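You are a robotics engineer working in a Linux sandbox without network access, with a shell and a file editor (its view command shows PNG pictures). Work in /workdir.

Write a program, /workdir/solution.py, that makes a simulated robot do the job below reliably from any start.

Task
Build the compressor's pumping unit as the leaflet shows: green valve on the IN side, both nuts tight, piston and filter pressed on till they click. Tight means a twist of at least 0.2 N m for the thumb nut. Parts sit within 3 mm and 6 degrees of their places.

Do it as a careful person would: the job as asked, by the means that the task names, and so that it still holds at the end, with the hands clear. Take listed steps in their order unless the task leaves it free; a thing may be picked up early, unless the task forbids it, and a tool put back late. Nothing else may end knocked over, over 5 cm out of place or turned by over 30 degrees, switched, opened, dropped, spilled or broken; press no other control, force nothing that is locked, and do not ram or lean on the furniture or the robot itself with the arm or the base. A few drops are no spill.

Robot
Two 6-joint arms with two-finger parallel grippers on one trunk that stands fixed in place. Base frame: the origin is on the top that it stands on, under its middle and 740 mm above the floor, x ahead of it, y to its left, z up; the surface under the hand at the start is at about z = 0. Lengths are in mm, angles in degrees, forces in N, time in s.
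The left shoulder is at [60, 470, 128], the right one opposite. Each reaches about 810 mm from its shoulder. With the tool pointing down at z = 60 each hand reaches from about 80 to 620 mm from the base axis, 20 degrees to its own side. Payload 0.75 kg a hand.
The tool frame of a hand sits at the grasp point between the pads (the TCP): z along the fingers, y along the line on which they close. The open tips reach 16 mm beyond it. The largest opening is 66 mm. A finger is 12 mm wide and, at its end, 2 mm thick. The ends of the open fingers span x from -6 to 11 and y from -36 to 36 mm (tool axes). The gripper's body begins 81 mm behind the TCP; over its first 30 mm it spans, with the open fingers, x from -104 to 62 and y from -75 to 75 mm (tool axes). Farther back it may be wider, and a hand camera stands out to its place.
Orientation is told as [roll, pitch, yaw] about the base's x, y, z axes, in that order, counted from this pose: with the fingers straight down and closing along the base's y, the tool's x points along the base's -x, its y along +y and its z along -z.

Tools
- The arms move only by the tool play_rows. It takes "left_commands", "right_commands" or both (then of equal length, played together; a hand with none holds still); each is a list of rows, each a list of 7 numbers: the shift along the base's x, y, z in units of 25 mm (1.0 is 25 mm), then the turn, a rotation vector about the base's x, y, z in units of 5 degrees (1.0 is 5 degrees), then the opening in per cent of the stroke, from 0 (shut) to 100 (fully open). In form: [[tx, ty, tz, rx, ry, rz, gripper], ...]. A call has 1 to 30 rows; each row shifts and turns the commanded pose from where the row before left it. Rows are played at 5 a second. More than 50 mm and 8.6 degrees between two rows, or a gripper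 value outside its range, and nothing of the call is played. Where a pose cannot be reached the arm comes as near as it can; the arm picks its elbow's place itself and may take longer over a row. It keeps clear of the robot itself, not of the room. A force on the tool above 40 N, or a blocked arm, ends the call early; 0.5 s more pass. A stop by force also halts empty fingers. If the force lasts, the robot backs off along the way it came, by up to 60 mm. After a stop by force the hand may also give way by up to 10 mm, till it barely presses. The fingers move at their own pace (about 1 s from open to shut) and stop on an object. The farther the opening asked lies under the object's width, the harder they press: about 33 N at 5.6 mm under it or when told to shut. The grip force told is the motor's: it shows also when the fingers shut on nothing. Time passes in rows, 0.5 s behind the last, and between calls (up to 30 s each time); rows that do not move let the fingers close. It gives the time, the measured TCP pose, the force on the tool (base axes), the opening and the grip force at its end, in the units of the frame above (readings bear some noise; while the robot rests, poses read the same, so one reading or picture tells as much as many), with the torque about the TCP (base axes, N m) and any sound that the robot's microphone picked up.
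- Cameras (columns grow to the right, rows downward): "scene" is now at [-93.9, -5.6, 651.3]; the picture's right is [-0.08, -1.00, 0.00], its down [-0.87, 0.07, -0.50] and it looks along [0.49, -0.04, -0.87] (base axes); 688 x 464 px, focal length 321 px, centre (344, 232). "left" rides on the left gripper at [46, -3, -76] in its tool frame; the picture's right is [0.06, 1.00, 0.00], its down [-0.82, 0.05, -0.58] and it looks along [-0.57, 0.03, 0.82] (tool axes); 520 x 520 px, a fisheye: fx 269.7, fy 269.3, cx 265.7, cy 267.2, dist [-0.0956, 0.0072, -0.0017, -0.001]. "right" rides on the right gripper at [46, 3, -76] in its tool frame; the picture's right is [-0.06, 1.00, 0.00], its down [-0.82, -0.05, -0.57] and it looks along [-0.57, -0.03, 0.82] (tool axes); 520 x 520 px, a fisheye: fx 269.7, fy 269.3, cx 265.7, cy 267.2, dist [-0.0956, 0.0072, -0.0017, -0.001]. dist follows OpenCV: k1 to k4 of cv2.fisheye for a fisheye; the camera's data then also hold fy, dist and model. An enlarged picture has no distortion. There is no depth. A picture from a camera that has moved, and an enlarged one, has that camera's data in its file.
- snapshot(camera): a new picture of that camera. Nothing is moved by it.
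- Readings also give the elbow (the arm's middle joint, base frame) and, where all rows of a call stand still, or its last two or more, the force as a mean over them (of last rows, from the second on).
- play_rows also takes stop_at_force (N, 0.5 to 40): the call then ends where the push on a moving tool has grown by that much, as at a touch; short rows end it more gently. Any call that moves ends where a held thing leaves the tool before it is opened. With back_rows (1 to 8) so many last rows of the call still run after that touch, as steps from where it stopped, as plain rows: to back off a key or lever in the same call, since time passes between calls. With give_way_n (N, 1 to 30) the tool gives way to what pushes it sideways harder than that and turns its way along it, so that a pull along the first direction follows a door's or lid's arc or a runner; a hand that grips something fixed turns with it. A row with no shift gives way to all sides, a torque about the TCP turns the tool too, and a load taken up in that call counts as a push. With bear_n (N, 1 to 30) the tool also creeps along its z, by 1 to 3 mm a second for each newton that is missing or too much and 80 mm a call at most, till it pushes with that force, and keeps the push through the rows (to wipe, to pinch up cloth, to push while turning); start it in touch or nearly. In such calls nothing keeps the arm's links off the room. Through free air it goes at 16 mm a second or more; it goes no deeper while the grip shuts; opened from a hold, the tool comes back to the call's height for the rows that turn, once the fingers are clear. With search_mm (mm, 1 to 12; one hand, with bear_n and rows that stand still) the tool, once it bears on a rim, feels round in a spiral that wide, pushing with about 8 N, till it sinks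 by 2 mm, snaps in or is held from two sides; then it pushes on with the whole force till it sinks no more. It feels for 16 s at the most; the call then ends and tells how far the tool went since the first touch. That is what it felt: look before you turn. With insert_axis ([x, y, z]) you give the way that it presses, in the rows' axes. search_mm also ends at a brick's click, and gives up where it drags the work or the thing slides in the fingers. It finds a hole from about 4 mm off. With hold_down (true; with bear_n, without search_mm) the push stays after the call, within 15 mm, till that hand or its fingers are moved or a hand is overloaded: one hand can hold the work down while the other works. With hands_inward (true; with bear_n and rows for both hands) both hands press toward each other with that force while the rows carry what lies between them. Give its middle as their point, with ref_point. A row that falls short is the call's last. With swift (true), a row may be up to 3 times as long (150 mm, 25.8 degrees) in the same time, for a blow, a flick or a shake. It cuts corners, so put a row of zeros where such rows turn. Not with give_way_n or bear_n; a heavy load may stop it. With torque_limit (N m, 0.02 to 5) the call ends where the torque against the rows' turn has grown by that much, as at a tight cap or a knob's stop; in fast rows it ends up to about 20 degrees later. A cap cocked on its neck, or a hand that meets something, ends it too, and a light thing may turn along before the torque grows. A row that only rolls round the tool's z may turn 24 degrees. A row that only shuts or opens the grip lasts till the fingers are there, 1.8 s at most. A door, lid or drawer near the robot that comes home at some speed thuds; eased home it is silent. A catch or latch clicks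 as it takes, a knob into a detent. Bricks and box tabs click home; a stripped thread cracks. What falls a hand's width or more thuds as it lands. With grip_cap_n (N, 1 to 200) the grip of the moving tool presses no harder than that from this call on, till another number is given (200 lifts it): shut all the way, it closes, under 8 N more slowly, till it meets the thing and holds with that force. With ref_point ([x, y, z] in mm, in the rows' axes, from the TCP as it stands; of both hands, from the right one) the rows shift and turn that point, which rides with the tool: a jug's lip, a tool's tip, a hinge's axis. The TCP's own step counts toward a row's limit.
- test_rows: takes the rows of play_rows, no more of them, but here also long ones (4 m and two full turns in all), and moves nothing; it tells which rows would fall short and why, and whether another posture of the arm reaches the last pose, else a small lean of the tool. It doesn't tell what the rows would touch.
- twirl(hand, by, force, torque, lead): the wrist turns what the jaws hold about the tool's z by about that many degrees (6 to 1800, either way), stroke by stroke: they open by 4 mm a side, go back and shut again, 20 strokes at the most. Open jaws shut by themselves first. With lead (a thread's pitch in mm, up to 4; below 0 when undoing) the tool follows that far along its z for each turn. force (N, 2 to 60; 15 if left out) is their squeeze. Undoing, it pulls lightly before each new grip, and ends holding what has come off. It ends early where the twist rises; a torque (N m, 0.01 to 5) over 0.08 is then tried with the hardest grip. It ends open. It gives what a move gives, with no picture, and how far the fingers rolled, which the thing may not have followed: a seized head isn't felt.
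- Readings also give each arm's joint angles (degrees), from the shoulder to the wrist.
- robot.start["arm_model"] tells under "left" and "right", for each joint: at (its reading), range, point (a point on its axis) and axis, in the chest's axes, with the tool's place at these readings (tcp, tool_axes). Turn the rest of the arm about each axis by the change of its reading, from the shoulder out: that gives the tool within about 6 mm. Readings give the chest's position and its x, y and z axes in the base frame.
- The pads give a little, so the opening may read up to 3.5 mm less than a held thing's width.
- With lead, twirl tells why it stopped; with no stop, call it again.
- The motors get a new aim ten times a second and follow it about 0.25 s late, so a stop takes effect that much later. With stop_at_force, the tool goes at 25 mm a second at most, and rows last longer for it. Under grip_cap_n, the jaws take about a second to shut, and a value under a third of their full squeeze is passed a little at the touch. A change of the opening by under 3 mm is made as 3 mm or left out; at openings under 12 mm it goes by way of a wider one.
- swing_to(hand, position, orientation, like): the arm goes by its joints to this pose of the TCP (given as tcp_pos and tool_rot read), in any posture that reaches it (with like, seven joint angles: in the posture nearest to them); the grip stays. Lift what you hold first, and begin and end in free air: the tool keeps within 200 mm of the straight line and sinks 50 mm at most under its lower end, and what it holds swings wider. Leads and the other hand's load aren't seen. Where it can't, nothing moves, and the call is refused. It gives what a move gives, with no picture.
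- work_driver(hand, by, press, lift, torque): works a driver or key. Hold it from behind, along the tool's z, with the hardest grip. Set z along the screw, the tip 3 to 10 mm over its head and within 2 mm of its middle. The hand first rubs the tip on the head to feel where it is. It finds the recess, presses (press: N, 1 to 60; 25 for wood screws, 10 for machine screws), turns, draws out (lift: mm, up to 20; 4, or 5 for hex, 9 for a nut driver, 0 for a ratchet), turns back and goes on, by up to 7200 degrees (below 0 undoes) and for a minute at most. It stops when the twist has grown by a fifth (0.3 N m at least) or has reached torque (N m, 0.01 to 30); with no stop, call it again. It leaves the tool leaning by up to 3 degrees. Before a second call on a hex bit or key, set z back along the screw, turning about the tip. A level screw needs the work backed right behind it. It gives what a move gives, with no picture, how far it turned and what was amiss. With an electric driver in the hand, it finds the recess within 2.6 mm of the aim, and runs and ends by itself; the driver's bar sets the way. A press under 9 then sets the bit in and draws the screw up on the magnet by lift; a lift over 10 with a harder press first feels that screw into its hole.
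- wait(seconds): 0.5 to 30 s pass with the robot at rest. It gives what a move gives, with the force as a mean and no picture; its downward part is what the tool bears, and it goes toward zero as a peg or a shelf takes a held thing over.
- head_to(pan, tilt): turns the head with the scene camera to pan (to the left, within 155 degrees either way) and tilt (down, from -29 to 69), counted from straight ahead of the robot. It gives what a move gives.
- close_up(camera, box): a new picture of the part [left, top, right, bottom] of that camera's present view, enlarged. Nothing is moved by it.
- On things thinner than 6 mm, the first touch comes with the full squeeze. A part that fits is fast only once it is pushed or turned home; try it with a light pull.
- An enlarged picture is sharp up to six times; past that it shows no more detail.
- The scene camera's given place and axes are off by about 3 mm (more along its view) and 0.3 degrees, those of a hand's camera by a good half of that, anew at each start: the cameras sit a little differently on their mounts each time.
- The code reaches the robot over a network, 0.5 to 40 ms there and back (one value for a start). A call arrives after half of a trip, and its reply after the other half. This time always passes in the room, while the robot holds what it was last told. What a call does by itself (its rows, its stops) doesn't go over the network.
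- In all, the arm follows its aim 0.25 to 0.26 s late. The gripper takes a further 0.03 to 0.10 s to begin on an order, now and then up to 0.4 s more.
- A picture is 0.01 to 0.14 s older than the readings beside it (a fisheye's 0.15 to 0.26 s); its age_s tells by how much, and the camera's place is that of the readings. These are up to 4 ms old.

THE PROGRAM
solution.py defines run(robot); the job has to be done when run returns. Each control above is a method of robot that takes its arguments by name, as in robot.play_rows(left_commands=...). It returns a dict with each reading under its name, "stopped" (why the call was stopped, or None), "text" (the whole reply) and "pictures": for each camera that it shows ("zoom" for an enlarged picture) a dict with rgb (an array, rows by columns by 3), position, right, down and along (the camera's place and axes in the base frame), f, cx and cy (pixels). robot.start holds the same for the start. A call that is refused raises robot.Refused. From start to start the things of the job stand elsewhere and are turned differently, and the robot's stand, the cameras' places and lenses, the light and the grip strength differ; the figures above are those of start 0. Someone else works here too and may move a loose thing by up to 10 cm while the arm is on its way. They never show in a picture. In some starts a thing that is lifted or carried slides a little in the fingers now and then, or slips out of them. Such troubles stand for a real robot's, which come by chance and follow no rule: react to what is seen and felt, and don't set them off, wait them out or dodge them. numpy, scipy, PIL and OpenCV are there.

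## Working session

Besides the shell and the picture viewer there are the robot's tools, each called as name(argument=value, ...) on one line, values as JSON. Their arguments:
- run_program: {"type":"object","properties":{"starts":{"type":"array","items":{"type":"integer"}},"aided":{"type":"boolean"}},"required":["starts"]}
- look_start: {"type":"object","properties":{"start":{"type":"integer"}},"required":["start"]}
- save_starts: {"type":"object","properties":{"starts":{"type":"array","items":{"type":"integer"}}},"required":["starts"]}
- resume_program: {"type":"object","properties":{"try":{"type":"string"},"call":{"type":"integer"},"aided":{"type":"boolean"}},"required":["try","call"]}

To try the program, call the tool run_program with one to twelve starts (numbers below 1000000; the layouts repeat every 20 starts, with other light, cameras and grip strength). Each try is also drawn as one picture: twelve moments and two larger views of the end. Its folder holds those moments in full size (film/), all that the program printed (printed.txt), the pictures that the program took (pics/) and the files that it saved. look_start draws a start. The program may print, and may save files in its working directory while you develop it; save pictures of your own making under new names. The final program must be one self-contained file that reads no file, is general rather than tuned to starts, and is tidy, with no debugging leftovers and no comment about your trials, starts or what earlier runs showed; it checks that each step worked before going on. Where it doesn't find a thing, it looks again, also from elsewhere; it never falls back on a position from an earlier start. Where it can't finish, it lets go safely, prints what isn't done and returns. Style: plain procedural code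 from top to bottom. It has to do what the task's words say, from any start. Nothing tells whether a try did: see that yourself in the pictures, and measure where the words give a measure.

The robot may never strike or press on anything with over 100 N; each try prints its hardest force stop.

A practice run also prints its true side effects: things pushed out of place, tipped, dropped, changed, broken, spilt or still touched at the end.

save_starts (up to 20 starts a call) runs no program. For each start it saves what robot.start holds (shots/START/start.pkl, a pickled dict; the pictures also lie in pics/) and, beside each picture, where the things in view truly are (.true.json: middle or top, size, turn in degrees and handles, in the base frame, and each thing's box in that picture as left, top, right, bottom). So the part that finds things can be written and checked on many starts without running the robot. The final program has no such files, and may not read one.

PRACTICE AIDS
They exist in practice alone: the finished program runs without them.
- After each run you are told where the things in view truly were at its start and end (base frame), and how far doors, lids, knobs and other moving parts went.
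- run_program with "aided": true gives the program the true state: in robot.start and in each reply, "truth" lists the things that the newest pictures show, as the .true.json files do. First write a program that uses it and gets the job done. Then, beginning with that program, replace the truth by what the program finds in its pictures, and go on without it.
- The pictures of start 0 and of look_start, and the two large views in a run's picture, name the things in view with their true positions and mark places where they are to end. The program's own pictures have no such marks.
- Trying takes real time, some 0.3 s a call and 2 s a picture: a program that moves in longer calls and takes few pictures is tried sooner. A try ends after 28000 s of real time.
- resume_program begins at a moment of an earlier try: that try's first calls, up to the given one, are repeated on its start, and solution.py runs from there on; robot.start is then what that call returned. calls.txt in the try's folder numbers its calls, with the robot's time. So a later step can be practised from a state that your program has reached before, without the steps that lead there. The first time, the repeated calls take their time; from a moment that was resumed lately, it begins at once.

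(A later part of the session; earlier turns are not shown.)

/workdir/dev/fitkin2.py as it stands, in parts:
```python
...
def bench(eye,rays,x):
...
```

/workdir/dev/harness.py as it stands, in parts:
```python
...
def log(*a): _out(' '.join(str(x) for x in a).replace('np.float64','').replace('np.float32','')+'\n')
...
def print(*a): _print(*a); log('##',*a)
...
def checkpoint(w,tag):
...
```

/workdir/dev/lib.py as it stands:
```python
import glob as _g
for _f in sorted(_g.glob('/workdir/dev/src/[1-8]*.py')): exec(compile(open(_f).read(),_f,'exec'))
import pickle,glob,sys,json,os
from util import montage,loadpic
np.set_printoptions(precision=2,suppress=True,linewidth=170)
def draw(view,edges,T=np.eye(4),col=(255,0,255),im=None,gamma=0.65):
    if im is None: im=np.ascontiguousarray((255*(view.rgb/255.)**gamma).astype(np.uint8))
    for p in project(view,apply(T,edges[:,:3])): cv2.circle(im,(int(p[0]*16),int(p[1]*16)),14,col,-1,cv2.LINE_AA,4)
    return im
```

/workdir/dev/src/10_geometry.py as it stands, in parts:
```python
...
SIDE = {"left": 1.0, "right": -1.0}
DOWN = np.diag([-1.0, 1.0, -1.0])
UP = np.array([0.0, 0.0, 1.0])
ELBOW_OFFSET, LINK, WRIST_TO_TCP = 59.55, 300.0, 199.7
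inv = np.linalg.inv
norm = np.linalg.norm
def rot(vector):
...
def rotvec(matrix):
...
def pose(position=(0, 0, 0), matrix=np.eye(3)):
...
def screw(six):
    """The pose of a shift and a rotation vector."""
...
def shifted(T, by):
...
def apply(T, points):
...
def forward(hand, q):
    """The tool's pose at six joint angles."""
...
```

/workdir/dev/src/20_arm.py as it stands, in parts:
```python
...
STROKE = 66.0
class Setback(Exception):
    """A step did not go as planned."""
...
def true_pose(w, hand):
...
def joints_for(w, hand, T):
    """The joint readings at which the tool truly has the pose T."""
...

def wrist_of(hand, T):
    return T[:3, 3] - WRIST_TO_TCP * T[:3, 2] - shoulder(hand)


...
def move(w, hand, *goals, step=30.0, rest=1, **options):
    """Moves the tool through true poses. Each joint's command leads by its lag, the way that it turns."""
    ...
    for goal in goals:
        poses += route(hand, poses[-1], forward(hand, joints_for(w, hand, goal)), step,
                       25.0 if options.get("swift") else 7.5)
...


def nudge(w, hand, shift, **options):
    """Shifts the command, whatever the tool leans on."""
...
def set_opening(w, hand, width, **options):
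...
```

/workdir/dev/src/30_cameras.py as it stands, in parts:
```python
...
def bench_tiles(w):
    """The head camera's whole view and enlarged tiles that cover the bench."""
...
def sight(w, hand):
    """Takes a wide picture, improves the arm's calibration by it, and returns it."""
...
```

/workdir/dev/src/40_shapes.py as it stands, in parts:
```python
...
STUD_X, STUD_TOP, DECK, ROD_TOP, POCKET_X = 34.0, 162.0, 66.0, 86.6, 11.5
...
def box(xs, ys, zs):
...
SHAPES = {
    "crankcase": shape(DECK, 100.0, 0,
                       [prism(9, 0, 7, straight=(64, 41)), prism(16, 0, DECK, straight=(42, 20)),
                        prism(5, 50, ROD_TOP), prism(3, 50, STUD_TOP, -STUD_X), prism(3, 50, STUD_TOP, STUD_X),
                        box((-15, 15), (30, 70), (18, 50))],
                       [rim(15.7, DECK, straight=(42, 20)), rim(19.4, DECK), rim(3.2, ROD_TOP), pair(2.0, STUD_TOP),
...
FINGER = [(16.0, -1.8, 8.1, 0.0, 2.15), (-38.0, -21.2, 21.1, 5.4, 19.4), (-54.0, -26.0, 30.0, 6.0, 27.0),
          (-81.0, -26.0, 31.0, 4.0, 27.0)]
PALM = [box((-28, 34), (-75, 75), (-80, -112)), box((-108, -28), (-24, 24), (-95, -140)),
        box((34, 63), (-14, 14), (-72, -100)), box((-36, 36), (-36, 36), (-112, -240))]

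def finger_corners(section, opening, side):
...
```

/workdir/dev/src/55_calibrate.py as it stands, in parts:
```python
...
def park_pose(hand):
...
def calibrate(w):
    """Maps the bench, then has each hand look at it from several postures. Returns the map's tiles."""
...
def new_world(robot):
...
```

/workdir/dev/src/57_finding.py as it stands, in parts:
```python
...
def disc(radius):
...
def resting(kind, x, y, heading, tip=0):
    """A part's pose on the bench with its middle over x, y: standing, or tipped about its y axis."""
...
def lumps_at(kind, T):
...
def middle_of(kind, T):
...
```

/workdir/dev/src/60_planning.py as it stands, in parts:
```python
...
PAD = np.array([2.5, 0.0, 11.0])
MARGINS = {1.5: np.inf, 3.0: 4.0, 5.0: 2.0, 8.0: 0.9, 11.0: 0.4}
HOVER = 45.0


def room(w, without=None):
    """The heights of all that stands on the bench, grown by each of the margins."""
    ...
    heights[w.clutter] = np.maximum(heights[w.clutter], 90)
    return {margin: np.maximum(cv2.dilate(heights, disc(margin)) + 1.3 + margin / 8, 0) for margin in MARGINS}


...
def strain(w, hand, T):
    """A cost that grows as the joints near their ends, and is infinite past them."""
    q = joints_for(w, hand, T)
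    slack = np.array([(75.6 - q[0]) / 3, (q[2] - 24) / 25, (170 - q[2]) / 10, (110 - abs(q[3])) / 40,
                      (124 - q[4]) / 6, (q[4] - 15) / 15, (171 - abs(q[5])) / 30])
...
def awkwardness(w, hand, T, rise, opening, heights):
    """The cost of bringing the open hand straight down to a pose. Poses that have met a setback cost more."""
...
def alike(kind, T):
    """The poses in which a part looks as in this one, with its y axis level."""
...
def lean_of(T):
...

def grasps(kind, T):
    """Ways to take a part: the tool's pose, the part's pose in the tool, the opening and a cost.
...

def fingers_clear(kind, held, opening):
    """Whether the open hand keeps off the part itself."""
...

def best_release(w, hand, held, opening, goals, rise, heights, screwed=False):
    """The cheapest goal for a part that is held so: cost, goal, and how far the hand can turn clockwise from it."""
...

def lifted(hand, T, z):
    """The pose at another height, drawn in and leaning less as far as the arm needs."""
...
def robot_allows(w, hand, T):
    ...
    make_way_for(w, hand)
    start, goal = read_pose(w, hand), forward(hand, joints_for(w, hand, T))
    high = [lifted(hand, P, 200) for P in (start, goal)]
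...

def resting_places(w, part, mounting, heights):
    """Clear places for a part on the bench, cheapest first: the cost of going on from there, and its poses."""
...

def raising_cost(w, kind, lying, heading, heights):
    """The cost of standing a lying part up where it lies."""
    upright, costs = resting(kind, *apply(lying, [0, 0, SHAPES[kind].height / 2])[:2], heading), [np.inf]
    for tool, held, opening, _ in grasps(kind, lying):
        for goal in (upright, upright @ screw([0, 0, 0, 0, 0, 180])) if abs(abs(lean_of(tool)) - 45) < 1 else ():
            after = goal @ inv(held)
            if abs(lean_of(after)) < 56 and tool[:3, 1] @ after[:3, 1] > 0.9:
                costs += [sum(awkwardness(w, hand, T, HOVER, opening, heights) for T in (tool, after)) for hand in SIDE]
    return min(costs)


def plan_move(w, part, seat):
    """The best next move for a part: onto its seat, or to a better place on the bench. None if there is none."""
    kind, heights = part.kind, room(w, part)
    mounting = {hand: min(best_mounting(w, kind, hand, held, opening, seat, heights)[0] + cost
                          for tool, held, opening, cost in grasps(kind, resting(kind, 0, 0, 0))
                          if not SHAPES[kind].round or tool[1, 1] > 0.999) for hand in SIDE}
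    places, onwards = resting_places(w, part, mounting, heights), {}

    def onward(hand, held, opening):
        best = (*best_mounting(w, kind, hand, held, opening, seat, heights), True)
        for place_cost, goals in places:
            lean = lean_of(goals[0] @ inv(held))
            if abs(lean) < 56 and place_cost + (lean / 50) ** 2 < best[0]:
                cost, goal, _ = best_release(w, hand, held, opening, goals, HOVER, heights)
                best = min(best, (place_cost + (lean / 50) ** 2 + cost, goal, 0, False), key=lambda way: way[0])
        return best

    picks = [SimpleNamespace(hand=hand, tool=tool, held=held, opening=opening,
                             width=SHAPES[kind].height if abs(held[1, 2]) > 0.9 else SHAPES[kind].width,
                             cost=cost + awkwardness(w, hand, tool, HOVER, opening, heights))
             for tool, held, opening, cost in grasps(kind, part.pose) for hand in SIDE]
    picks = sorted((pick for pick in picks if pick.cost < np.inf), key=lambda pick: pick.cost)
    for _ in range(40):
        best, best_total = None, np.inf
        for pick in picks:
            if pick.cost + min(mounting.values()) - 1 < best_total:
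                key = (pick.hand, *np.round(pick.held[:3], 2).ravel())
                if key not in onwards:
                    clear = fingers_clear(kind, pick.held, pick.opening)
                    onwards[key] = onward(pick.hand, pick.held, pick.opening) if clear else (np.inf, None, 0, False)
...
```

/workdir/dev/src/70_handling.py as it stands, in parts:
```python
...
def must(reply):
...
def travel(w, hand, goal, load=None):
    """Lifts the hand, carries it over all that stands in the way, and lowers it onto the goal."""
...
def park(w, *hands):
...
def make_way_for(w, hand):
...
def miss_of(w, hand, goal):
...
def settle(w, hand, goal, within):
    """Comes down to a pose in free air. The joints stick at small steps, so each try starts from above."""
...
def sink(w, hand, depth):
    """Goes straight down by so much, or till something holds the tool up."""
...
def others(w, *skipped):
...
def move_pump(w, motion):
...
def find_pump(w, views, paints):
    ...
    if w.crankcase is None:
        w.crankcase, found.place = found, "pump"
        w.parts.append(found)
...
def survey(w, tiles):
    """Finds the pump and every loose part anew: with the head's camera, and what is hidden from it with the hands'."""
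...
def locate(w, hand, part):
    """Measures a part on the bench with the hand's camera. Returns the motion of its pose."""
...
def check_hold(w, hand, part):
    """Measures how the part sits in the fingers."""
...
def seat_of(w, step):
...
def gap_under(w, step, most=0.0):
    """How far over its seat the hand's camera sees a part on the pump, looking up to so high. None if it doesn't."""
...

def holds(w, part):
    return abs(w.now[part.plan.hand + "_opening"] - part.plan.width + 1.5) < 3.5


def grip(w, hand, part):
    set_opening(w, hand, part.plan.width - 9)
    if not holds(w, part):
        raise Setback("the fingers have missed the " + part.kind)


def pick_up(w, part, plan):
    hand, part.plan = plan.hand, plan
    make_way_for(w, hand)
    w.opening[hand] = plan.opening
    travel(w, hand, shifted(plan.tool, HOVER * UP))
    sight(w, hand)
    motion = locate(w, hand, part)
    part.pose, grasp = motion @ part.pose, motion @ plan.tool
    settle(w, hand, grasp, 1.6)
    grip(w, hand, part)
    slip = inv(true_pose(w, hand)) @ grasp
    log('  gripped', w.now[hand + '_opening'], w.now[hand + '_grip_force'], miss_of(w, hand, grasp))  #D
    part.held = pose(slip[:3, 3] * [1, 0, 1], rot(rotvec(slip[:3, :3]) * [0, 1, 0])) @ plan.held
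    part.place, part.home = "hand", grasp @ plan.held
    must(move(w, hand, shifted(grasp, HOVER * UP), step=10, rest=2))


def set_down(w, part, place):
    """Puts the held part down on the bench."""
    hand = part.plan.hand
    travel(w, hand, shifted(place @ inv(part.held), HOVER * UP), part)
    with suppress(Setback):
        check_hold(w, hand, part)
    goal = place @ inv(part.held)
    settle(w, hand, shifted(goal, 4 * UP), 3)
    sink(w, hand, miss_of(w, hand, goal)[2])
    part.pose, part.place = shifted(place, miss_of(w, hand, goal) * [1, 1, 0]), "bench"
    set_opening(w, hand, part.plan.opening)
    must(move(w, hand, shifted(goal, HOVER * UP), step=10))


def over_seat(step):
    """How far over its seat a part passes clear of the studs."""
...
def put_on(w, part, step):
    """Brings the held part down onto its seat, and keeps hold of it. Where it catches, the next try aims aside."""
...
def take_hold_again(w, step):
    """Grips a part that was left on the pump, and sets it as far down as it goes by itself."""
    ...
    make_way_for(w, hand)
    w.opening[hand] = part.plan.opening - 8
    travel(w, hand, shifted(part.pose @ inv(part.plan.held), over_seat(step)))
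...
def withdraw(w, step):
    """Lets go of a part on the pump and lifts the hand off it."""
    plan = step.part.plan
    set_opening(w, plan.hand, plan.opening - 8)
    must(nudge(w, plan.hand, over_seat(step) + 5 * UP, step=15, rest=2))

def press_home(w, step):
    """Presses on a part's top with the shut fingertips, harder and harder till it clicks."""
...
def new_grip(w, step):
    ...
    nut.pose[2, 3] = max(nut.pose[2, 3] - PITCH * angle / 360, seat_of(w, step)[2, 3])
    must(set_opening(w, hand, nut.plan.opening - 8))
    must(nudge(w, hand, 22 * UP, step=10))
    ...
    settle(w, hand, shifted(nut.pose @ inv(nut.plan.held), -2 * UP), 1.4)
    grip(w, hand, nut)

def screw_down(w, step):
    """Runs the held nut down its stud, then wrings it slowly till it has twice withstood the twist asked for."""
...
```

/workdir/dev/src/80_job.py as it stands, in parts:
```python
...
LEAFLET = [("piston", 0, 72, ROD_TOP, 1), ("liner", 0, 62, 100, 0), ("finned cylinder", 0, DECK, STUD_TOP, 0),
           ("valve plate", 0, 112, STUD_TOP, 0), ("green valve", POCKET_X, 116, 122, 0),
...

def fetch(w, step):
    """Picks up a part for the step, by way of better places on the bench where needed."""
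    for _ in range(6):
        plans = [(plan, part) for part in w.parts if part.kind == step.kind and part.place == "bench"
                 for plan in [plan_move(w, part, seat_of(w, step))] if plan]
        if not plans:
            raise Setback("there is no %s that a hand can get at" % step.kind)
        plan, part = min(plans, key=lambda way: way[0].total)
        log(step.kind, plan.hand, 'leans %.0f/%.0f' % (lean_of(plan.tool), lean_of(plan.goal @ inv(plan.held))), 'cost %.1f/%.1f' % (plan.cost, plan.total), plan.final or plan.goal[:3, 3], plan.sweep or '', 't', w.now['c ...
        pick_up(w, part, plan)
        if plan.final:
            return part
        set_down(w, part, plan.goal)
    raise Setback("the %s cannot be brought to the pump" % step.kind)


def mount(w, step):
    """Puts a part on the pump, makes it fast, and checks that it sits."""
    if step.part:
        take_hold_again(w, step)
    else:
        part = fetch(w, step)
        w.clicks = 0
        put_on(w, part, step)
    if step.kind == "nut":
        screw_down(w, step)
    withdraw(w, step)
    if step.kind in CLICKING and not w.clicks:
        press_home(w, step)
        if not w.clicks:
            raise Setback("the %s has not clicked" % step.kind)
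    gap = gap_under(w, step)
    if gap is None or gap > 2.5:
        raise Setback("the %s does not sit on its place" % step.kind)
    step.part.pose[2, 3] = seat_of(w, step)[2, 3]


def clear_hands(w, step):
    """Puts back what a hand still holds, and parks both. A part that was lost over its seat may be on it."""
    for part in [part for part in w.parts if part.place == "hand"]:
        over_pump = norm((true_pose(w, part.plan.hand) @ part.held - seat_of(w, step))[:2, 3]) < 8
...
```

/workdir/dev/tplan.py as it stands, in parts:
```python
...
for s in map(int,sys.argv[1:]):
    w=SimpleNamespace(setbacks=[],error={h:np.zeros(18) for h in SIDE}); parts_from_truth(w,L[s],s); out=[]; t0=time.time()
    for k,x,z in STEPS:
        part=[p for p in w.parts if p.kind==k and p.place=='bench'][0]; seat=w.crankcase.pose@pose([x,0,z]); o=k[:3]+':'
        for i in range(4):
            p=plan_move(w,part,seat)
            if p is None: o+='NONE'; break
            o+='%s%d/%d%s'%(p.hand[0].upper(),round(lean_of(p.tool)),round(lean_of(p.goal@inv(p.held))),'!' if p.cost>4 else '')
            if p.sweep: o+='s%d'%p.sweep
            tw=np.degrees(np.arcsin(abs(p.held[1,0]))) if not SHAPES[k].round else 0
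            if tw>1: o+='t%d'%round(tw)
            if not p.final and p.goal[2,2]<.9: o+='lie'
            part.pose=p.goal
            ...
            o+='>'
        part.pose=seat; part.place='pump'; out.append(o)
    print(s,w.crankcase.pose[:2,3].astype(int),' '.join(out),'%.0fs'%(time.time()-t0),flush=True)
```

View /tmp/m.png

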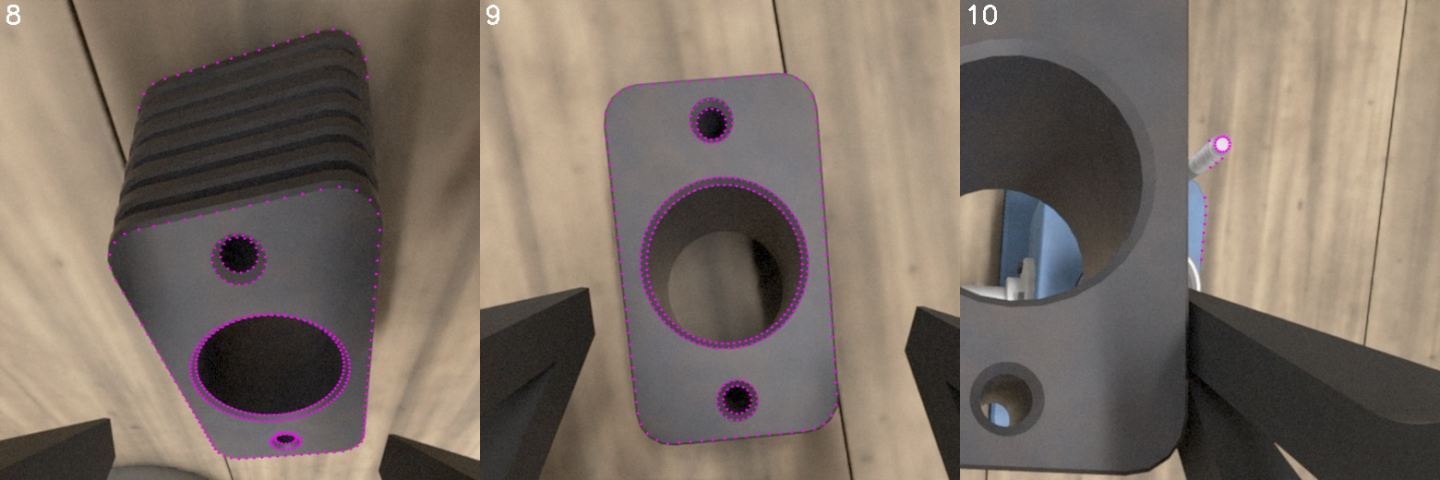

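```bash
cd /workdir
cp -r dev/src /tmp/src_038; python3 - <<'E'
exec(open('/workdir/dev/ed.py').read()) if False else None
open('/workdir/dev/ed.py','w').write('''
def sub(p,old,new):
    s=open(p).read(); assert s.count(old)==1,(p,old[:60],s.count(old)); open(p,'w').write(s.replace(old,new))
def between(p,a,b,new):
    s=open(p).read(); i=s.index(a); j=s.index(b,i) if b else len(s); open(p,'w').write(s[:i]+new+s[j:])
D='/workdir/dev/src/'
G,A,C,S,E_,K,F,P,H,J=[D+n+'.py' for n in '10_geometry 20_arm 30_cameras 40_shapes 50_edges 55_calibrate 57_finding 60_planning 70_handling 80_job'.split()]
''')
exec(open('/workdir/dev/ed.py').read())
sub(P,"(75.6 - q[0]) / 3, (q[2] - 24) / 25,","(JOINT_1_END - 0.7 - q[0]) / 3, (q[2] - 30) / 22,")
sub(P,"597.0","592.0")
sub(G,"ELBOW_OFFSET, LINK, WRIST_TO_TCP = 59.55, 300.0, 199.7","ELBOW_OFFSET, LINK, WRIST_TO_TCP = 59.55, 300.0, 199.7\nJOINT_1_END = 75.9")
sub(A,"forward(hand, joints_for(w, hand, goal)), step,","reading_for(w, hand, goal), step,")
sub(A,"def wrist_of",'''def reading_for(w, hand, T):
    """The pose that is read where the tool truly has the pose T, or is as near to it as the first joint turns."""
    q = joints_for(w, hand, T)
    return forward(hand, [min(q[0], JOINT_1_END), *q[1:]])


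def wrist_of''')
sub(P,"forward(hand, joints_for(w, hand, T))","reading_for(w, hand, T)")
between(P,"def grasps","def fingers_clear",'''def handles(kind, T):
    """Where a part can be pinched: the point in its frame, the width there, the hand's twist and roll, and a cost.

    The first is the one for mounting it; the others only serve to get it out of an awkward place."""
    form, stands = SHAPES[kind], abs(T[2, 2]) > 0.9
    if not form.round:
        ways = [((along, 0, form.grip), form.width, twist, 0, (along / 15) ** 2 + abs(twist) / 4)
                for along in (0, -15, 15, -30, 30) for twist in (0, -8, 8, -16, 16) if form.width < STROKE]
    elif stands:
        ways = [((0, 0, form.grip), form.width, twist, 0, abs(twist) / 5) for twist in (0, -5, 5)]
    else:
        ways = [((0, 0, form.height * (0.5 + along)), form.width, twist, roll, 6 * abs(along) + abs(twist) / 6 + abs(roll) / 12)
                for along in (0, -0.3, 0.3) for twist in (0, -20, 20) for roll in (0, -15, 15, -30, 30)]
        ways += [((0, 0, form.height / 2), form.height, 90 + twist, 0, 1 + abs(twist) / 6) for twist in (0, -12, 12)]
    if kind in KNOBS:
        ways += [((0, 0, KNOBS[kind][0]), KNOBS[kind][1], twist, 0, 1.5) for twist in range(0, 180, 10)]
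    return ways


def grasps(kind, T, rough=True):
    """Ways to take a part, each with the tool's pose, the part's pose in the tool, the opening and a cost."""
    for frame in alike(kind, T):
        heading = np.degrees(np.arctan2(-frame[0, 1], frame[1, 1]))
        for k, (point, width, twist, roll, cost) in enumerate(handles(kind, T)[:None if rough else 1]):
            for lean in range(-55, 60, 5):
                R = rot([0, 0, heading + twist]) @ rot([roll, 0, 0]) @ rot([0, -lean, 0]) @ DOWN
                tool = pose(apply(frame, point), R) @ pose(-PAD)
                for play_room in (18, 10)[:1 + (rough and width < 45)]:
                    opening = min(STROKE, width + play_room)
                    tips = np.vstack([finger_corners(FINGER[0], opening, side) for side in (-1, 1)])
                    raised = shifted(tool, max(0.0, 2.8 - apply(tool, tips)[:, 2].min()) * UP)
                    if raised[2, 3] - tool[2, 3] < 6:
                        yield SimpleNamespace(tool=raised, held=inv(raised) @ frame, opening=opening, width=width,
                                              clean=k == 0, cost=cost + (lean / 35) ** 2 + (18 - play_room) / 5)


def picks_of(w, part, heights):
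    """The grasps that a hand can reach, cheapest first."""
    picks = [SimpleNamespace(**{**vars(grasp), "hand": hand, "cost": grasp.cost + cost})
             for grasp in grasps(part.kind, part.pose) for hand in SIDE
             for cost in [awkwardness(w, hand, grasp.tool, HOVER, grasp.opening, heights)] if cost < np.inf]
    return sorted(picks, key=lambda pick: pick.cost)


''')
sub(P,"HOVER = 45.0\n",'HOVER, RELEASE = 45.0, 10.0\nKNOBS = {"head": (32, 12.0), "crankcase": (81, 10.0)}\n')
between(P,"def best_release","def lifted",'''def best_release(w, hand, grasp, goals, rise, heights, screwed=False):
    """The cheapest goal for a part that is held so: cost, goal, and how far the hand can turn clockwise from it."""
    opening = min(STROKE, grasp.width + RELEASE)
    costs = np.array([awkwardness(w, hand, goal @ inv(grasp.held), rise, opening, heights) for goal in goals])
    sweeps = np.zeros(len(goals))
    if screwed:
        means = np.cumsum([np.roll(costs, k) for k in range(21)], axis=0)[4:].T / np.arange(5, 22)
        totals = means + 450 / np.arange(60, 301, 15)
        costs, sweeps = totals.min(1), 60 + 15 * totals.argmin(1)
    best = int(np.argmin(costs))
    return costs[best], goals[best], sweeps[best]


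def best_mounting(w, kind, hand, grasp, seat, heights):
    """The like for its seat on the pump, where the hand should lean as little as it can."""
    lean = abs(lean_of(seat @ inv(grasp.held)))
    if lean > 31 or not grasp.clean:
        return np.inf, None, 0
    cost, goal, sweep = best_release(w, hand, grasp, alike(kind, seat), STUD_TOP + 20 - seat[2, 3], heights,
                                     kind == "nut")
    return cost + (lean / (15 if kind in ("piston", "nut", "filter") else 22)) ** 2, goal, sweep


def mounting_costs(w, kind, seat, heights):
    """What it costs each hand to mount a part that stands free."""
    ways = [grasp for grasp in grasps(kind, resting(kind, 0, 0, 0), rough=False) if grasp.tool[1, 1] > 0.999]
    return {hand: min(best_mounting(w, kind, hand, grasp, seat, heights)[0] + grasp.cost for grasp in ways)
            for hand in SIDE}


''')
between(P,"def raising_cost",None,'''def raising_cost(w, kind, lying, heading, heights):
    """The cost of standing a lying part up where it lies."""
    upright, costs = resting(kind, *middle_of(kind, lying)[:2], heading), [np.inf]
    for grasp in grasps(kind, lying, rough=False):
        for goal in (upright, upright @ screw([0, 0, 0, 0, 0, 180])) if abs(abs(lean_of(grasp.tool)) - 45) < 1 else ():
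            after = goal @ inv(grasp.held)
            if abs(lean_of(after)) < 56 and grasp.tool[:3, 1] @ after[:3, 1] > 0.9:
                costs += [sum(awkwardness(w, hand, T, HOVER, grasp.opening, heights) for T in (grasp.tool, after))
                          for hand in SIDE]
    return min(costs)


def best_resting(w, hand, grasp, places, heights, bound=np.inf):
    """The cheapest of the places on the bench for a part that is held so, and the part's pose there."""
    best = bound, None
    for place_cost, goals in places:
        tool = goals[0] @ inv(grasp.held)
        place_cost += (lean_of(tool) / 50) ** 2
        if abs(lean_of(tool)) < 56 and abs(tool[2, 1]) < 0.55 and place_cost < best[0]:
            cost, goal, _ = best_release(w, hand, grasp, goals, HOVER, heights)
            best = min(best, (place_cost + cost, goal), key=lambda way: way[0])
    return best


def plan_move(w, part, seat, mount=True):
    """The best next move for a part: onto its seat, or to a better place on the bench. None if there is none."""
    kind, heights = part.kind, room(w, part)
    mounting = mounting_costs(w, kind, seat, heights)
    places, picks, onwards = resting_places(w, part, mounting, heights), picks_of(w, part, heights), {}

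    def onward(pick):
        if not fingers_clear(kind, pick.held, pick.opening):
            return np.inf, None, 0, False
        cost, goal, sweep = best_mounting(w, kind, pick.hand, pick, seat, heights) if mount else (np.inf, None, 0)
        other_cost, place = best_resting(w, pick.hand, pick, places, heights, cost)
        return (cost, goal, sweep, True) if place is None else (other_cost, place, 0, False)

    for _ in range(40):
        best, best_total = None, np.inf
        for pick in picks:
            if pick.cost + min(mounting.values()) - 1 + (not pick.clean) * 3.5 < best_total:
                key = (pick.hand, pick.opening, *np.round(pick.held[:3], 2).ravel())
                onwards[key] = onwards.get(key) or onward(pick)
                cost, pick.goal, pick.sweep, pick.final = onwards[key]
                pick.total = pick.cost + cost
                if pick.total < best_total:
                    best, best_total = pick, pick.total
        if best is None or robot_allows(w, best.hand, best.tool):
            return best
        picks = [pick for pick in picks if pick.hand != best.hand or norm((pick.tool - best.tool)[:3, 2]) > 0.05]
    return None


''')
sub('/workdir/dev/tplan.py',"""            tw=np.degrees(np.arcsin(abs(p.held[1,0]))) if not SHAPES[k].round else 0
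            if tw>1: o+='t%d'%round(tw)
""","""            if not p.clean: o+='~%.0f'%p.cost
""")
sub('/workdir/dev/tplan.py',"o+='NONE'; break","o+='NONE%s'%part.pose[:2,3].astype(int); break")
sub('/workdir/dev/tplan.py',"""        part.pose=seat; part.place='pump'; out.append(o)""","""        part.pose=seat; part.place='pump'
        if ('!' in o or '~' in o or 'NONE' in o or o.count('>')>1+(k=='filter') or os.environ.get('V')): out.append(o)""")
E
cat > dev/pall.sh <<'E'
#!/bin/bash
cd /workdir/dev; export OMP_NUM_THREADS=1; (python3 tplan.py 0 2 4 6 8 10 12 14 16 18 > /tmp/pa.txt 2>&1 & python3 tplan.py 1 3 5 7 9 11 13 15 17 19 > /tmp/pb.txt 2>&1; wait); cat /tmp/pa.txt /tmp/pb.txt | sort -n
E
chmod +x dev/pall.sh; dev/pall.sh
```

```text
0 [320  30] fil:L15/15~1lie>L-35/55>L5/5 41s
1 [270  80]  37s
2 [270  80]  43s
3 [270  80]  42s
4 [120  30] fin:NONE[162 238] val:NONE[259  74] red:NONE[157 137] hea:NONE[ 240 -163] spa:NONE[ -49 -198] 26s
5 [220 -20] fil:R40/-50~3>R0/0 28s
6 [220 -20]  39s
7 [270 -20] fil:R-40/-40~2lie>R40/-50>R0/0 33s
8 [320  30]  32s
9 [220 -70] hea:R0/0~2>R0/0 fil:R-35/55~4>R0/0 33s
10 [ 220 -120] fil:R5/5!~7lie>R-40/50>R0/0 31s
11 [320  30]  35s
12 [170 -20] fin:L-45/-45!~4>L25/25 nut:NONE[ 72 -37] 30s
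13 [270  30]  41s
14 [320  30]  34s
15 [220  30] val:L35/35!~8>L0/0 nut:NONE[114  37] 27s
16 [170 -20] val:L-40/-40!~6>L-20/-20 fil:R50/50!~5lie>R-35/55>R10/10 29s
17 [270  80] fil:L40/-50~3>L0/0 41s
18 [ 220 -120] fin:L-30/-30!~6>R0/0 fil:R-35/55!~4>R0/0 28s
19 [170 -20] fin:L-45/-45!~5>L25/25 hea:R-35/-35~3>R10/10 29s
```

```bash
cd /workdir/dev; cat > tp2.py <<'E'
from lib import *
exec(open('truthw.py').read())
L=pickle.load(open('layouts.pkl','rb'))
def robot_allows(w,h,T): return True
import lib; lib.robot_allows=robot_allows
def world(s,upto,shift=(0,0,0)):
    w=SimpleNamespace(setbacks=[],error={h:np.zeros(18) for h in SIDE}); parts_from_truth(w,L[s],s); w.crankcase.pose=shifted(w.crankcase.pose,shift)
    for k,x,z,*_ in LEAFLET[:upto]:
        part=[p for p in w.parts if p.kind==k and p.place=='bench'][0]; part.pose=w.crankcase.pose@pose([-x,0,z]); part.place='pump'
    return w
def show(w,part,tag):
    pk=[p for p in picks_of(w,part,room(w,part))]
    ok=[p for p in pk[:60] if fingers_clear(part.kind,p.held,p.opening)]
    print(tag,len(pk),[(p.hand[0],round(lean_of(p.tool)),round(np.degrees(np.arctan2(-p.tool[0,1],p.tool[1,1]))),round(p.cost,1)) for p in ok[:3]])
if __name__=='__main__':
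  for s,k,xy in ((15,'nut',(114,37)),(12,'nut',(72,-37)),(4,'spacer',(-49,-198))):
    for upto in (0,7):
      for sh in ((0,0,0),(45,0,0)):
        w=world(s,upto,sh); part=min(w.parts,key=lambda p:norm(p.pose[:2,3]-xy)); show(w,part,(s,upto,sh))
    print([(p.kind[:3],*p.pose[:2,3].astype(int).tolist()) for p in world(s,0).parts])
E
python3 tp2.py
```

```text
(15, 0, (0, 0, 0)) 20 [('l', -40, 78, np.float64(4.8)), ('l', -30, 68, np.float64(5.0)), ('l', 40, -102, np.float64(5.0))]
(15, 0, (45, 0, 0)) 392 [('l', 25, -142, np.float64(0.6)), ('l', -25, 38, np.float64(0.6)), ('l', 25, -157, np.float64(0.6))]
(15, 7, (0, 0, 0)) 0 []
(15, 7, (45, 0, 0)) 370 [('l', 25, -142, np.float64(0.6)), ('l', -25, 38, np.float64(0.6)), ('l', 25, -157, np.float64(0.6))]
[('lin', 274, 287), ('fin', 317, 185), ('val', 66, 139), ('gre', 233, -250), ('red', 116, -248), ('hea', 351, -14), ('spa', 109, -85), ('spa', 330, -155), ('pis', 215, 176), ('nut', 114, 37), ('nut', 324, -290), ('fil', 246, -206), ('cra', 220, 30)]
(12, 0, (0, 0, 0)) 0 []
(12, 0, (45, 0, 0)) 28 [('r', -30, -35, np.float64(2.0)), ('r', 30, 160, np.float64(2.4)), ('r', 30, 150, np.float64(2.8))]
(12, 7, (0, 0, 0)) 0 []
(12, 7, (45, 0, 0)) 14 [('r', 50, 115, np.float64(4.1)), ('r', -45, -60, np.float64(5.2)), ('r', 45, 120, np.float64(5.5))]
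[('lin', 340, 179), ('fin', 34, 152), ('val', 306, 14), ('gre', 72, -225), ('red', 236, -330), ('hea', 193, -175), ('spa', 312, -329), ('spa', 127, -271), ('pis', 177, 224), ('nut', 72, -37), ('nut', 42, -104), ('fil', 336, -164), ('cra', 170, -20)]
(4, 0, (0, 0, 0)) 0 []
(4, 0, (45, 0, 0)) 0 []
(4, 7, (0, 0, 0)) 0 []
(4, 7, (45, 0, 0)) 0 []
[('lin', 201, 357), ('fin', 162, 238), ('val', 259, 74), ('gre', 114, -220), ('red', 157, 137), ('hea', 240, -163), ('spa', 22, 123), ('spa', -49, -198), ('pis', 39, 286), ('nut', 236, -69), ('nut', 420, -219), ('fil', 107, -282), ('cra', 120, 30)]
```

```bash
cd /workdir; python3 - <<'E'
exec(open('/workdir/dev/ed.py').read())
sub(S,"box((34, 63), (-14, 14), (-72, -100)),","box((34, 62), (-14, 14), (-81, -111)), box((38, 54), (-14, 14), (-70, -81)),\n       ")
sub(P,"for lean in range(-55, 60, 5):","for lean in (*range(-55, 60, 5), 58, 61):")
sub(P,"if raised[2, 3] - tool[2, 3] < 6:","if raised[2, 3] - tool[2, 3] < 7:")
sub(P,"    return {margin: np.maximum(cv2.dilate(heights, disc(margin)) + 1.3 + margin / 8, 0) for margin in MARGINS}","    return {margin: np.maximum(cv2.dilate(heights, disc(margin)) + 1.3 + margin / 8, 0) for margin in MARGINS}")
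sub(P,"if abs(lean_of(tool)) < 56 and abs(tool[2, 1]) < 0.55","if abs(lean_of(tool)) < 62 and abs(tool[2, 1]) < 0.55")
sub(P,'''    def onward(pick):''','''    places = [place for place in places if mount or norm((place[1][0] - seat)[:2, 3]) > 190]

    def onward(pick):''')
sub(P,"picks_of(w, part, heights), {}\n\n","picks_of(w, part, heights), {}\n")
open(P,'a').write('''def in_the_way(w, shift):
    """The loose parts that the crankcase would come too near if it were shifted so."""
    frame = inv(shifted(w.crankcase.pose, shift) @ pose([0, 10, 0]))
    return [part for part in w.parts if part.place == "bench"
            and (abs(apply(frame, np.vstack(lumps_at(part.kind, part.pose)))[:, :2]) < [80, 67]).all(1).any()]


def hindrance(w, shift):
    """The cost of the whole job with the pump shifted so. A step that no hand can do costs IMPOSSIBLE."""
    mock, cleared, total = SimpleNamespace(**vars(w)), in_the_way(w, shift) if shift.any() else [], 0.0
    mock.parts = [SimpleNamespace(kind=part.kind, place=part.place, pose=shifted(part.pose, shift * (part.place == "pump")))
                  for part in others(w, *cleared)]
    for step in w.steps:
        seat, fetching = shifted(seat_of(w, step), shift), 12.0
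        loose = [(min([pick.cost for pick in picks_of(w, part, room(mock, part))], default=IMPOSSIBLE), part)
                 for part in mock.parts if part.kind == step.kind and part.place == "bench"]
        if loose:
            fetching, part = min(loose, key=lambda way: way[0])
            mock.parts = others(mock, part)
        total += fetching + min(*mounting_costs(w, step.kind, seat, room(mock)).values(), IMPOSSIBLE)
        mock.parts.append(SimpleNamespace(kind=step.kind, place="pump", pose=seat))
    return total


def plan_shift(w):
    """A small shift of the pump that makes the job possible where it is not: the grasp on its rod and the shift."""
    best, least = None, hindrance(w, np.zeros(3))
    picks = picks_of(w, w.crankcase, room(w)) if least >= IMPOSSIBLE else []
    for angle in range(-90, 270, 30) if picks else []:
        shift = (w.pump_home + rot([0, 0, angle]) @ [PUMP_SHIFT, 0, 0] - w.crankcase.pose[:3, 3]) * [1, 1, 0]
        pick = next((pick for pick in picks if strain(w, pick.hand, shifted(pick.tool, shift)) < np.inf), None)
        total = hindrance(w, shift) + IMPOSSIBLE / 2 if pick else np.inf
        log('  shift', shift, round(total, 1), [p.kind for p in in_the_way(w, shift)])  #D
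        if total < least:
            best, least = (pick, shift), total
    return best


''')
sub(P,"HOVER, RELEASE = 45.0, 10.0","HOVER, RELEASE, PUMP_SHIFT, IMPOSSIBLE = 45.0, 10.0, 42.0, 1000.0")
sub(H,'''        w.crankcase, found.place = found, "pump"''','''        w.crankcase, w.pump_home, found.place = found, found.pose[:3, 3].copy(), "pump"''')
between(H,"def holds","def over_seat",'''def holds(w, part):
    return w.now[part.plan.hand + "_opening"] > part.plan.width - 5


def grip(w, part):
    plan = part.plan
    set_opening(w, plan.hand, plan.width - 9)
    if not holds(w, part) or w.now[plan.hand + "_opening"] > plan.width + (2 if plan.clean else 9):
        raise Setback("the fingers have missed the " + part.kind)


def let_go(w, part):
    must(set_opening(w, part.plan.hand, max(part.plan.width + RELEASE, w.now[part.plan.hand + "_opening"] + 6)))


def take(w, part, plan):
    """Measures a part on the bench from above and grips it. Returns the pose that the tool was to have."""
    hand, part.plan = plan.hand, plan
    make_way_for(w, hand)
    w.opening[hand] = plan.opening
    travel(w, hand, shifted(plan.tool, HOVER * UP))
    sight(w, hand)
    motion = locate(w, hand, part)
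    part.pose, grasp = motion @ part.pose, motion @ plan.tool
    settle(w, hand, grasp, 1.6)
    grip(w, part)
    log('  gripped', w.now[hand + '_opening'], w.now[hand + '_grip_force'], miss_of(w, hand, grasp))  #D
    return grasp


def pick_up(w, part, plan):
    grasp = take(w, part, plan)
    slip = inv(true_pose(w, plan.hand)) @ grasp
    part.held = pose(slip[:3, 3] * [1, 0, 1], rot(rotvec(slip[:3, :3]) * [0, 1, 0])) @ plan.held
    part.place, part.home = "hand", part.pose
    must(move(w, plan.hand, shifted(grasp, HOVER * UP), step=10, rest=2))


def set_down(w, part, place):
    """Lowers the held part till it stands on the bench, and lets go."""
    hand = part.plan.hand
    travel(w, hand, shifted(place @ inv(part.held), HOVER * UP), part)
    with suppress(Setback):
        check_hold(w, hand, part)
    goal = place @ inv(part.held)
    if strain(w, hand, goal) < np.inf:
        must(move(w, hand, shifted(goal, 30 * UP), step=10))
    sink(w, hand, (true_pose(w, hand) @ part.held - place)[2, 3] + 1)
    part.pose, part.place = shifted(place, (true_pose(w, hand) @ part.held - place)[:3, 3] * [1, 1, 0]), "bench"
    let_go(w, part)
    must(nudge(w, hand, (HOVER + 5) * UP, step=10))


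def shift_pump(w, pick, shift):
    """Draws the crankcase over the bench by its rod."""
    grasp = take(w, w.crankcase, pick)
    must(move(w, pick.hand, shifted(grasp, shift + UP), step=4, rest=2))
    let_go(w, w.crankcase)
    must(nudge(w, pick.hand, 100 * UP, step=10))
    move_pump(w, pose(shift))


''')
sub(H,"w.opening[hand] = part.plan.opening - 8","w.opening[hand] = min(STROKE, part.plan.width + RELEASE)")
sub(H,"    grip(w, hand, part)\n    sink(w, hand, gap","    grip(w, part)\n    sink(w, hand, gap")
sub(H,'''    plan = step.part.plan
    set_opening(w, plan.hand, plan.opening - 8)
    must(nudge(w, plan.hand,''','''    let_go(w, step.part)
    must(nudge(w, step.part.plan.hand,''')
sub(H,"must(set_opening(w, hand, nut.plan.opening - 8))","let_go(w, nut)")
sub(H,"grip(w, hand, nut)","grip(w, nut)")
between(J,"def fetch",None,'''def fetch(w, step):
    """Picks up a part for the step, by way of better places on the bench where needed."""
    for _ in range(6):
        plans = [(plan, part) for part in w.parts if part.kind == step.kind and part.place == "bench"
                 for plan in [plan_move(w, part, seat_of(w, step))] if plan]
        if not plans:
            raise Setback("there is no %s that a hand can get at" % step.kind)
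        plan, part = min(plans, key=lambda way: way[0].total)
        log(step.kind, plan.hand, 'leans %.0f/%.0f' % (lean_of(plan.tool), lean_of(plan.goal @ inv(plan.held))), 'cost %.1f/%.1f' % (plan.cost, plan.total), plan.final or plan.goal[:3, 3], plan.sweep or '', '' if plan.clean else 'rough', 't', w.now['clock'], 'call', _N[0])  #D
        pick_up(w, part, plan)
        if plan.final:
            return part
        set_down(w, part, plan.goal)
    raise Setback("the %s cannot be brought to the pump" % step.kind)


def make_room(w, step):
    """Shifts the pump a little where it stands in its own way, after clearing the parts from its path."""
    pick, shift = plan_shift(w) or (None, None)
    if pick:
        for part in in_the_way(w, shift):
            plan = plan_move(w, part, seat_of(w, next(step for step in w.steps if step.kind == part.kind)), False)
            if plan:
                pick_up(w, part, plan)
                set_down(w, part, plan.goal)
        shift_pump(w, pick, shift)
        park(w, *SIDE)
        survey(w, bench_tiles(w))


def mount(w, step):
    """Puts a part on the pump, makes it fast, and checks that it sits."""
    if step.part:
        take_hold_again(w, step)
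    else:
        part = fetch(w, step)
        w.clicks = 0
        put_on(w, part, step)
    if step.kind == "nut":
        screw_down(w, step)
    withdraw(w, step)
    if step.kind in CLICKING and not w.clicks:
        press_home(w, step)
        if not w.clicks:
            raise Setback("the %s has not clicked" % step.kind)
    gap = gap_under(w, step)
    if gap is None or gap > 2.5:
        raise Setback("the %s does not sit on its place" % step.kind)
    step.part.pose[2, 3] = seat_of(w, step)[2, 3]
    checkpoint(w, str(w.steps.index(step)))  #D


def clear_hands(w, step):
    """Puts down what a hand still holds, and parks both. A part that was lost over its seat may be on it."""
    for part in [part for part in w.parts if part.place == "hand"]:
        over_pump = norm((true_pose(w, part.plan.hand) @ part.held - seat_of(w, step))[:2, 3]) < 8
        if holds(w, part):
            heights = room(w)
            places = resting_places(w, part, dict.fromkeys(SIDE, 0.0), heights)
            place = best_resting(w, part.plan.hand, part.plan, places, heights)[1]
            set_down(w, part, part.home if place is None else place)
        elif over_pump and part.plan.final:
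            part.pose, part.place, step.part = part.plan.goal, "pump", part
        else:
            w.parts = others(w, part)
    for hand in SIDE:
        if norm(miss_of(w, hand, park_pose(hand))) > 30:
            set_opening(w, hand, max(w.opening[hand], w.now[hand + "_opening"] + 10))
    park(w, *SIDE)


def persist(w, action, step):
    """Works at an action till it is done. After each setback, everything is looked at anew."""
    for attempt in range(8):
        try:
            if attempt:
                clear_hands(w, step)
                survey(w, bench_tiles(w))
            action(w, step)
            return True
        except Setback as trouble:
            print("Trouble with the %s: %s" % (step.kind, str(trouble)[:80]))
            w.setbacks += [true_pose(w, hand) for hand in SIDE]
    return False


def run(robot):
    w = new_world(robot)
    w.steps = [SimpleNamespace(kind=kind, x=x, z=z, entry=entry, rest=rest, part=None, done=False)
               for kind, x, z, entry, rest in LEAFLET]
    survey(w, calibrate(w))
    checkpoint(w, 'cal')  #D
    work(w)


def work(w):
    if not w.steps[0].part:
        persist(w, make_room, w.steps[0])
    for step in w.steps:
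        step.done = step.done or bool(step.part) or persist(w, mount, step)
        if not step.done:
            break
    clear_hands(w, step)
    print("Not done:", [step.kind for step in w.steps if not step.done])
''')
sub(P,'''def resting_places(w, part, mounting, heights):''','''def resting_places(w, part, mounting, heights):''')
s=open('/workdir/dev/tplan.py').read()
s=s.replace("out=[]; t0=time.time()\n","""out=[]; t0=time.time()
    w.steps=[SimpleNamespace(kind=k,x=x,z=z) for k,x,z,*_ in LEAFLET]; w.inlet_side=-1; w.pump_home=w.crankcase.pose[:3,3].copy()
    if s in (4,12,15) or os.environ.get('S'):
        r=plan_shift(w)
        if r:
            print('shift',r[1],r[0].hand,lean_of(r[0].tool),r[0].cost)
            for part in in_the_way(w,r[1]):
                p=plan_move(w,part,seat_of(w,next(x for x in w.steps if x.kind==part.kind)),False); print(' clear',part.kind,p and p.goal[:2,3])
                if p: part.pose=p.goal
            w.crankcase.pose=shifted(w.crankcase.pose,r[1])
""").replace("import lib;","log=print\nimport lib; lib.log=print;")
open('/workdir/dev/tplan.py','w').write(s)
E
cd dev; export OMP_NUM_THREADS=1; (V=1 python3 tplan.py 4 > /tmp/pa.txt 2>&1 & V=1 python3 tplan.py 12 15 > /tmp/pb.txt 2>&1; wait); cat /tmp/pa.txt /tmp/pb.txt
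```

```text
  shift [  0. -42.   0.] 4545.7 []
  shift [ 21.   -36.37   0.  ] 3540.9 []
  shift [ 36.37 -21.     0.  ] 563.3 ['valve plate', 'nut']
  shift [42.  0.  0.] 542.6 ['valve plate']
  shift [36.37 21.    0.  ] 556.1 ['valve plate', 'red valve']
  shift [21.   36.37  0.  ] 567.1 ['valve plate', 'red valve']
  shift [ 0. 42.  0.] 3562.4 ['red valve']
  shift [-21.    36.37   0.  ] 4571.7 ['red valve']
  shift [-36.37  21.     0.  ] 7564.6 ['red valve', 'spacer']
  shift [-42.   0.   0.] 8537.3 []
  shift [-36.37 -21.     0.  ] 6555.6 []
  shift [-21.   -36.37   0.  ] 6544.7 []
shift [42.  0.  0.] left -35.0 3.444824132242273
 clear valve plate None
4 [162  30] pis:L-20/-20 lin:L15/15 fin:L20/20 val:L20/20 gre:R-15/-15 red:L-15/-15 hea:R25/25>L20/20 spa:L-45/-45>L-5/-5 spa:R58/58!>R-10/-10 nut:L-5/-5s150 nut:R-15/-15s120 fil:R-35/55>R-15/-15 244s
  shift [  0. -42.   0.] 1533.5 ['head']
  shift [ 21.   -36.37   0.  ] 1524.0 ['head']
  shift [ 36.37 -21.     0.  ] 1522.3 ['valve plate']
  shift [42.  0.  0.] 527.6 ['valve plate']
  shift [36.37 21.    0.  ] 527.0 ['valve plate']
  shift [21.   36.37  0.  ] 529.0 ['valve plate']
  shift [ 0. 42.  0.] 530.3 []
  shift [-21.    36.37   0.  ] 3544.4 []
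  shift [-36.37  21.     0.  ] 3558.0 ['nut']
  shift [-42.   0.   0.] 3559.8 ['nut']
  shift [-36.37 -21.     0.  ] 3552.1 ['nut']
  shift [-21.   -36.37   0.  ] 1549.7 ['head']
shift [36.37 21.    0.  ] right 14.999999999999998 2.24714315465914
 clear valve plate [386. 324.]
12 [206   0] pis:L0/0 lin:L5/5 fin:L45/45~4>L0/0 val:L0/0 gre:R-15/-15 red:R0/0 hea:R0/0 spa:R5/5 spa:R0/0 nut:R-45/-45~4>L0/0s300 nut:R-35/-35>R0/0s300 fil:R40/-50>R0/0 276s
  shift [  0. -42.   0.] 514.2 []
  shift [ 21.   -36.37   0.  ] 525.2 ['head']
  shift [ 36.37 -21.     0.  ] 524.3 ['head']
  shift [42.  0.  0.] 523.3 ['head']
  shift [36.37 21.    0.  ] 523.8 ['head']
  shift [21.   36.37  0.  ] 537.4 ['finned cylinder', 'head']
  shift [ 0. 42.  0.] 516.6 []
  shift [-21.    36.37   0.  ] 2506.1 []
  shift [-36.37  21.     0.  ] 1520.3 ['nut']
  shift [-42.   0.   0.] 1525.4 ['nut']
  shift [-36.37 -21.     0.  ] 1524.2 ['nut']
  shift [-21.   -36.37   0.  ] 520.1 []
shift [  0. -42.   0.] left -5.0 1.9214124692165255
15 [220 -12] pis:L5/5 lin:L5/5 fin:L5/5 val:L40/40!~6>L0/0 gre:R0/0 red:R-5/-5 hea:R-5/-5 spa:R-15/-15 spa:R0/0 nut:L-40/-40>L0/0s300 nut:R0/0s300 fil:R40/-50~3>R0/0 271s
```

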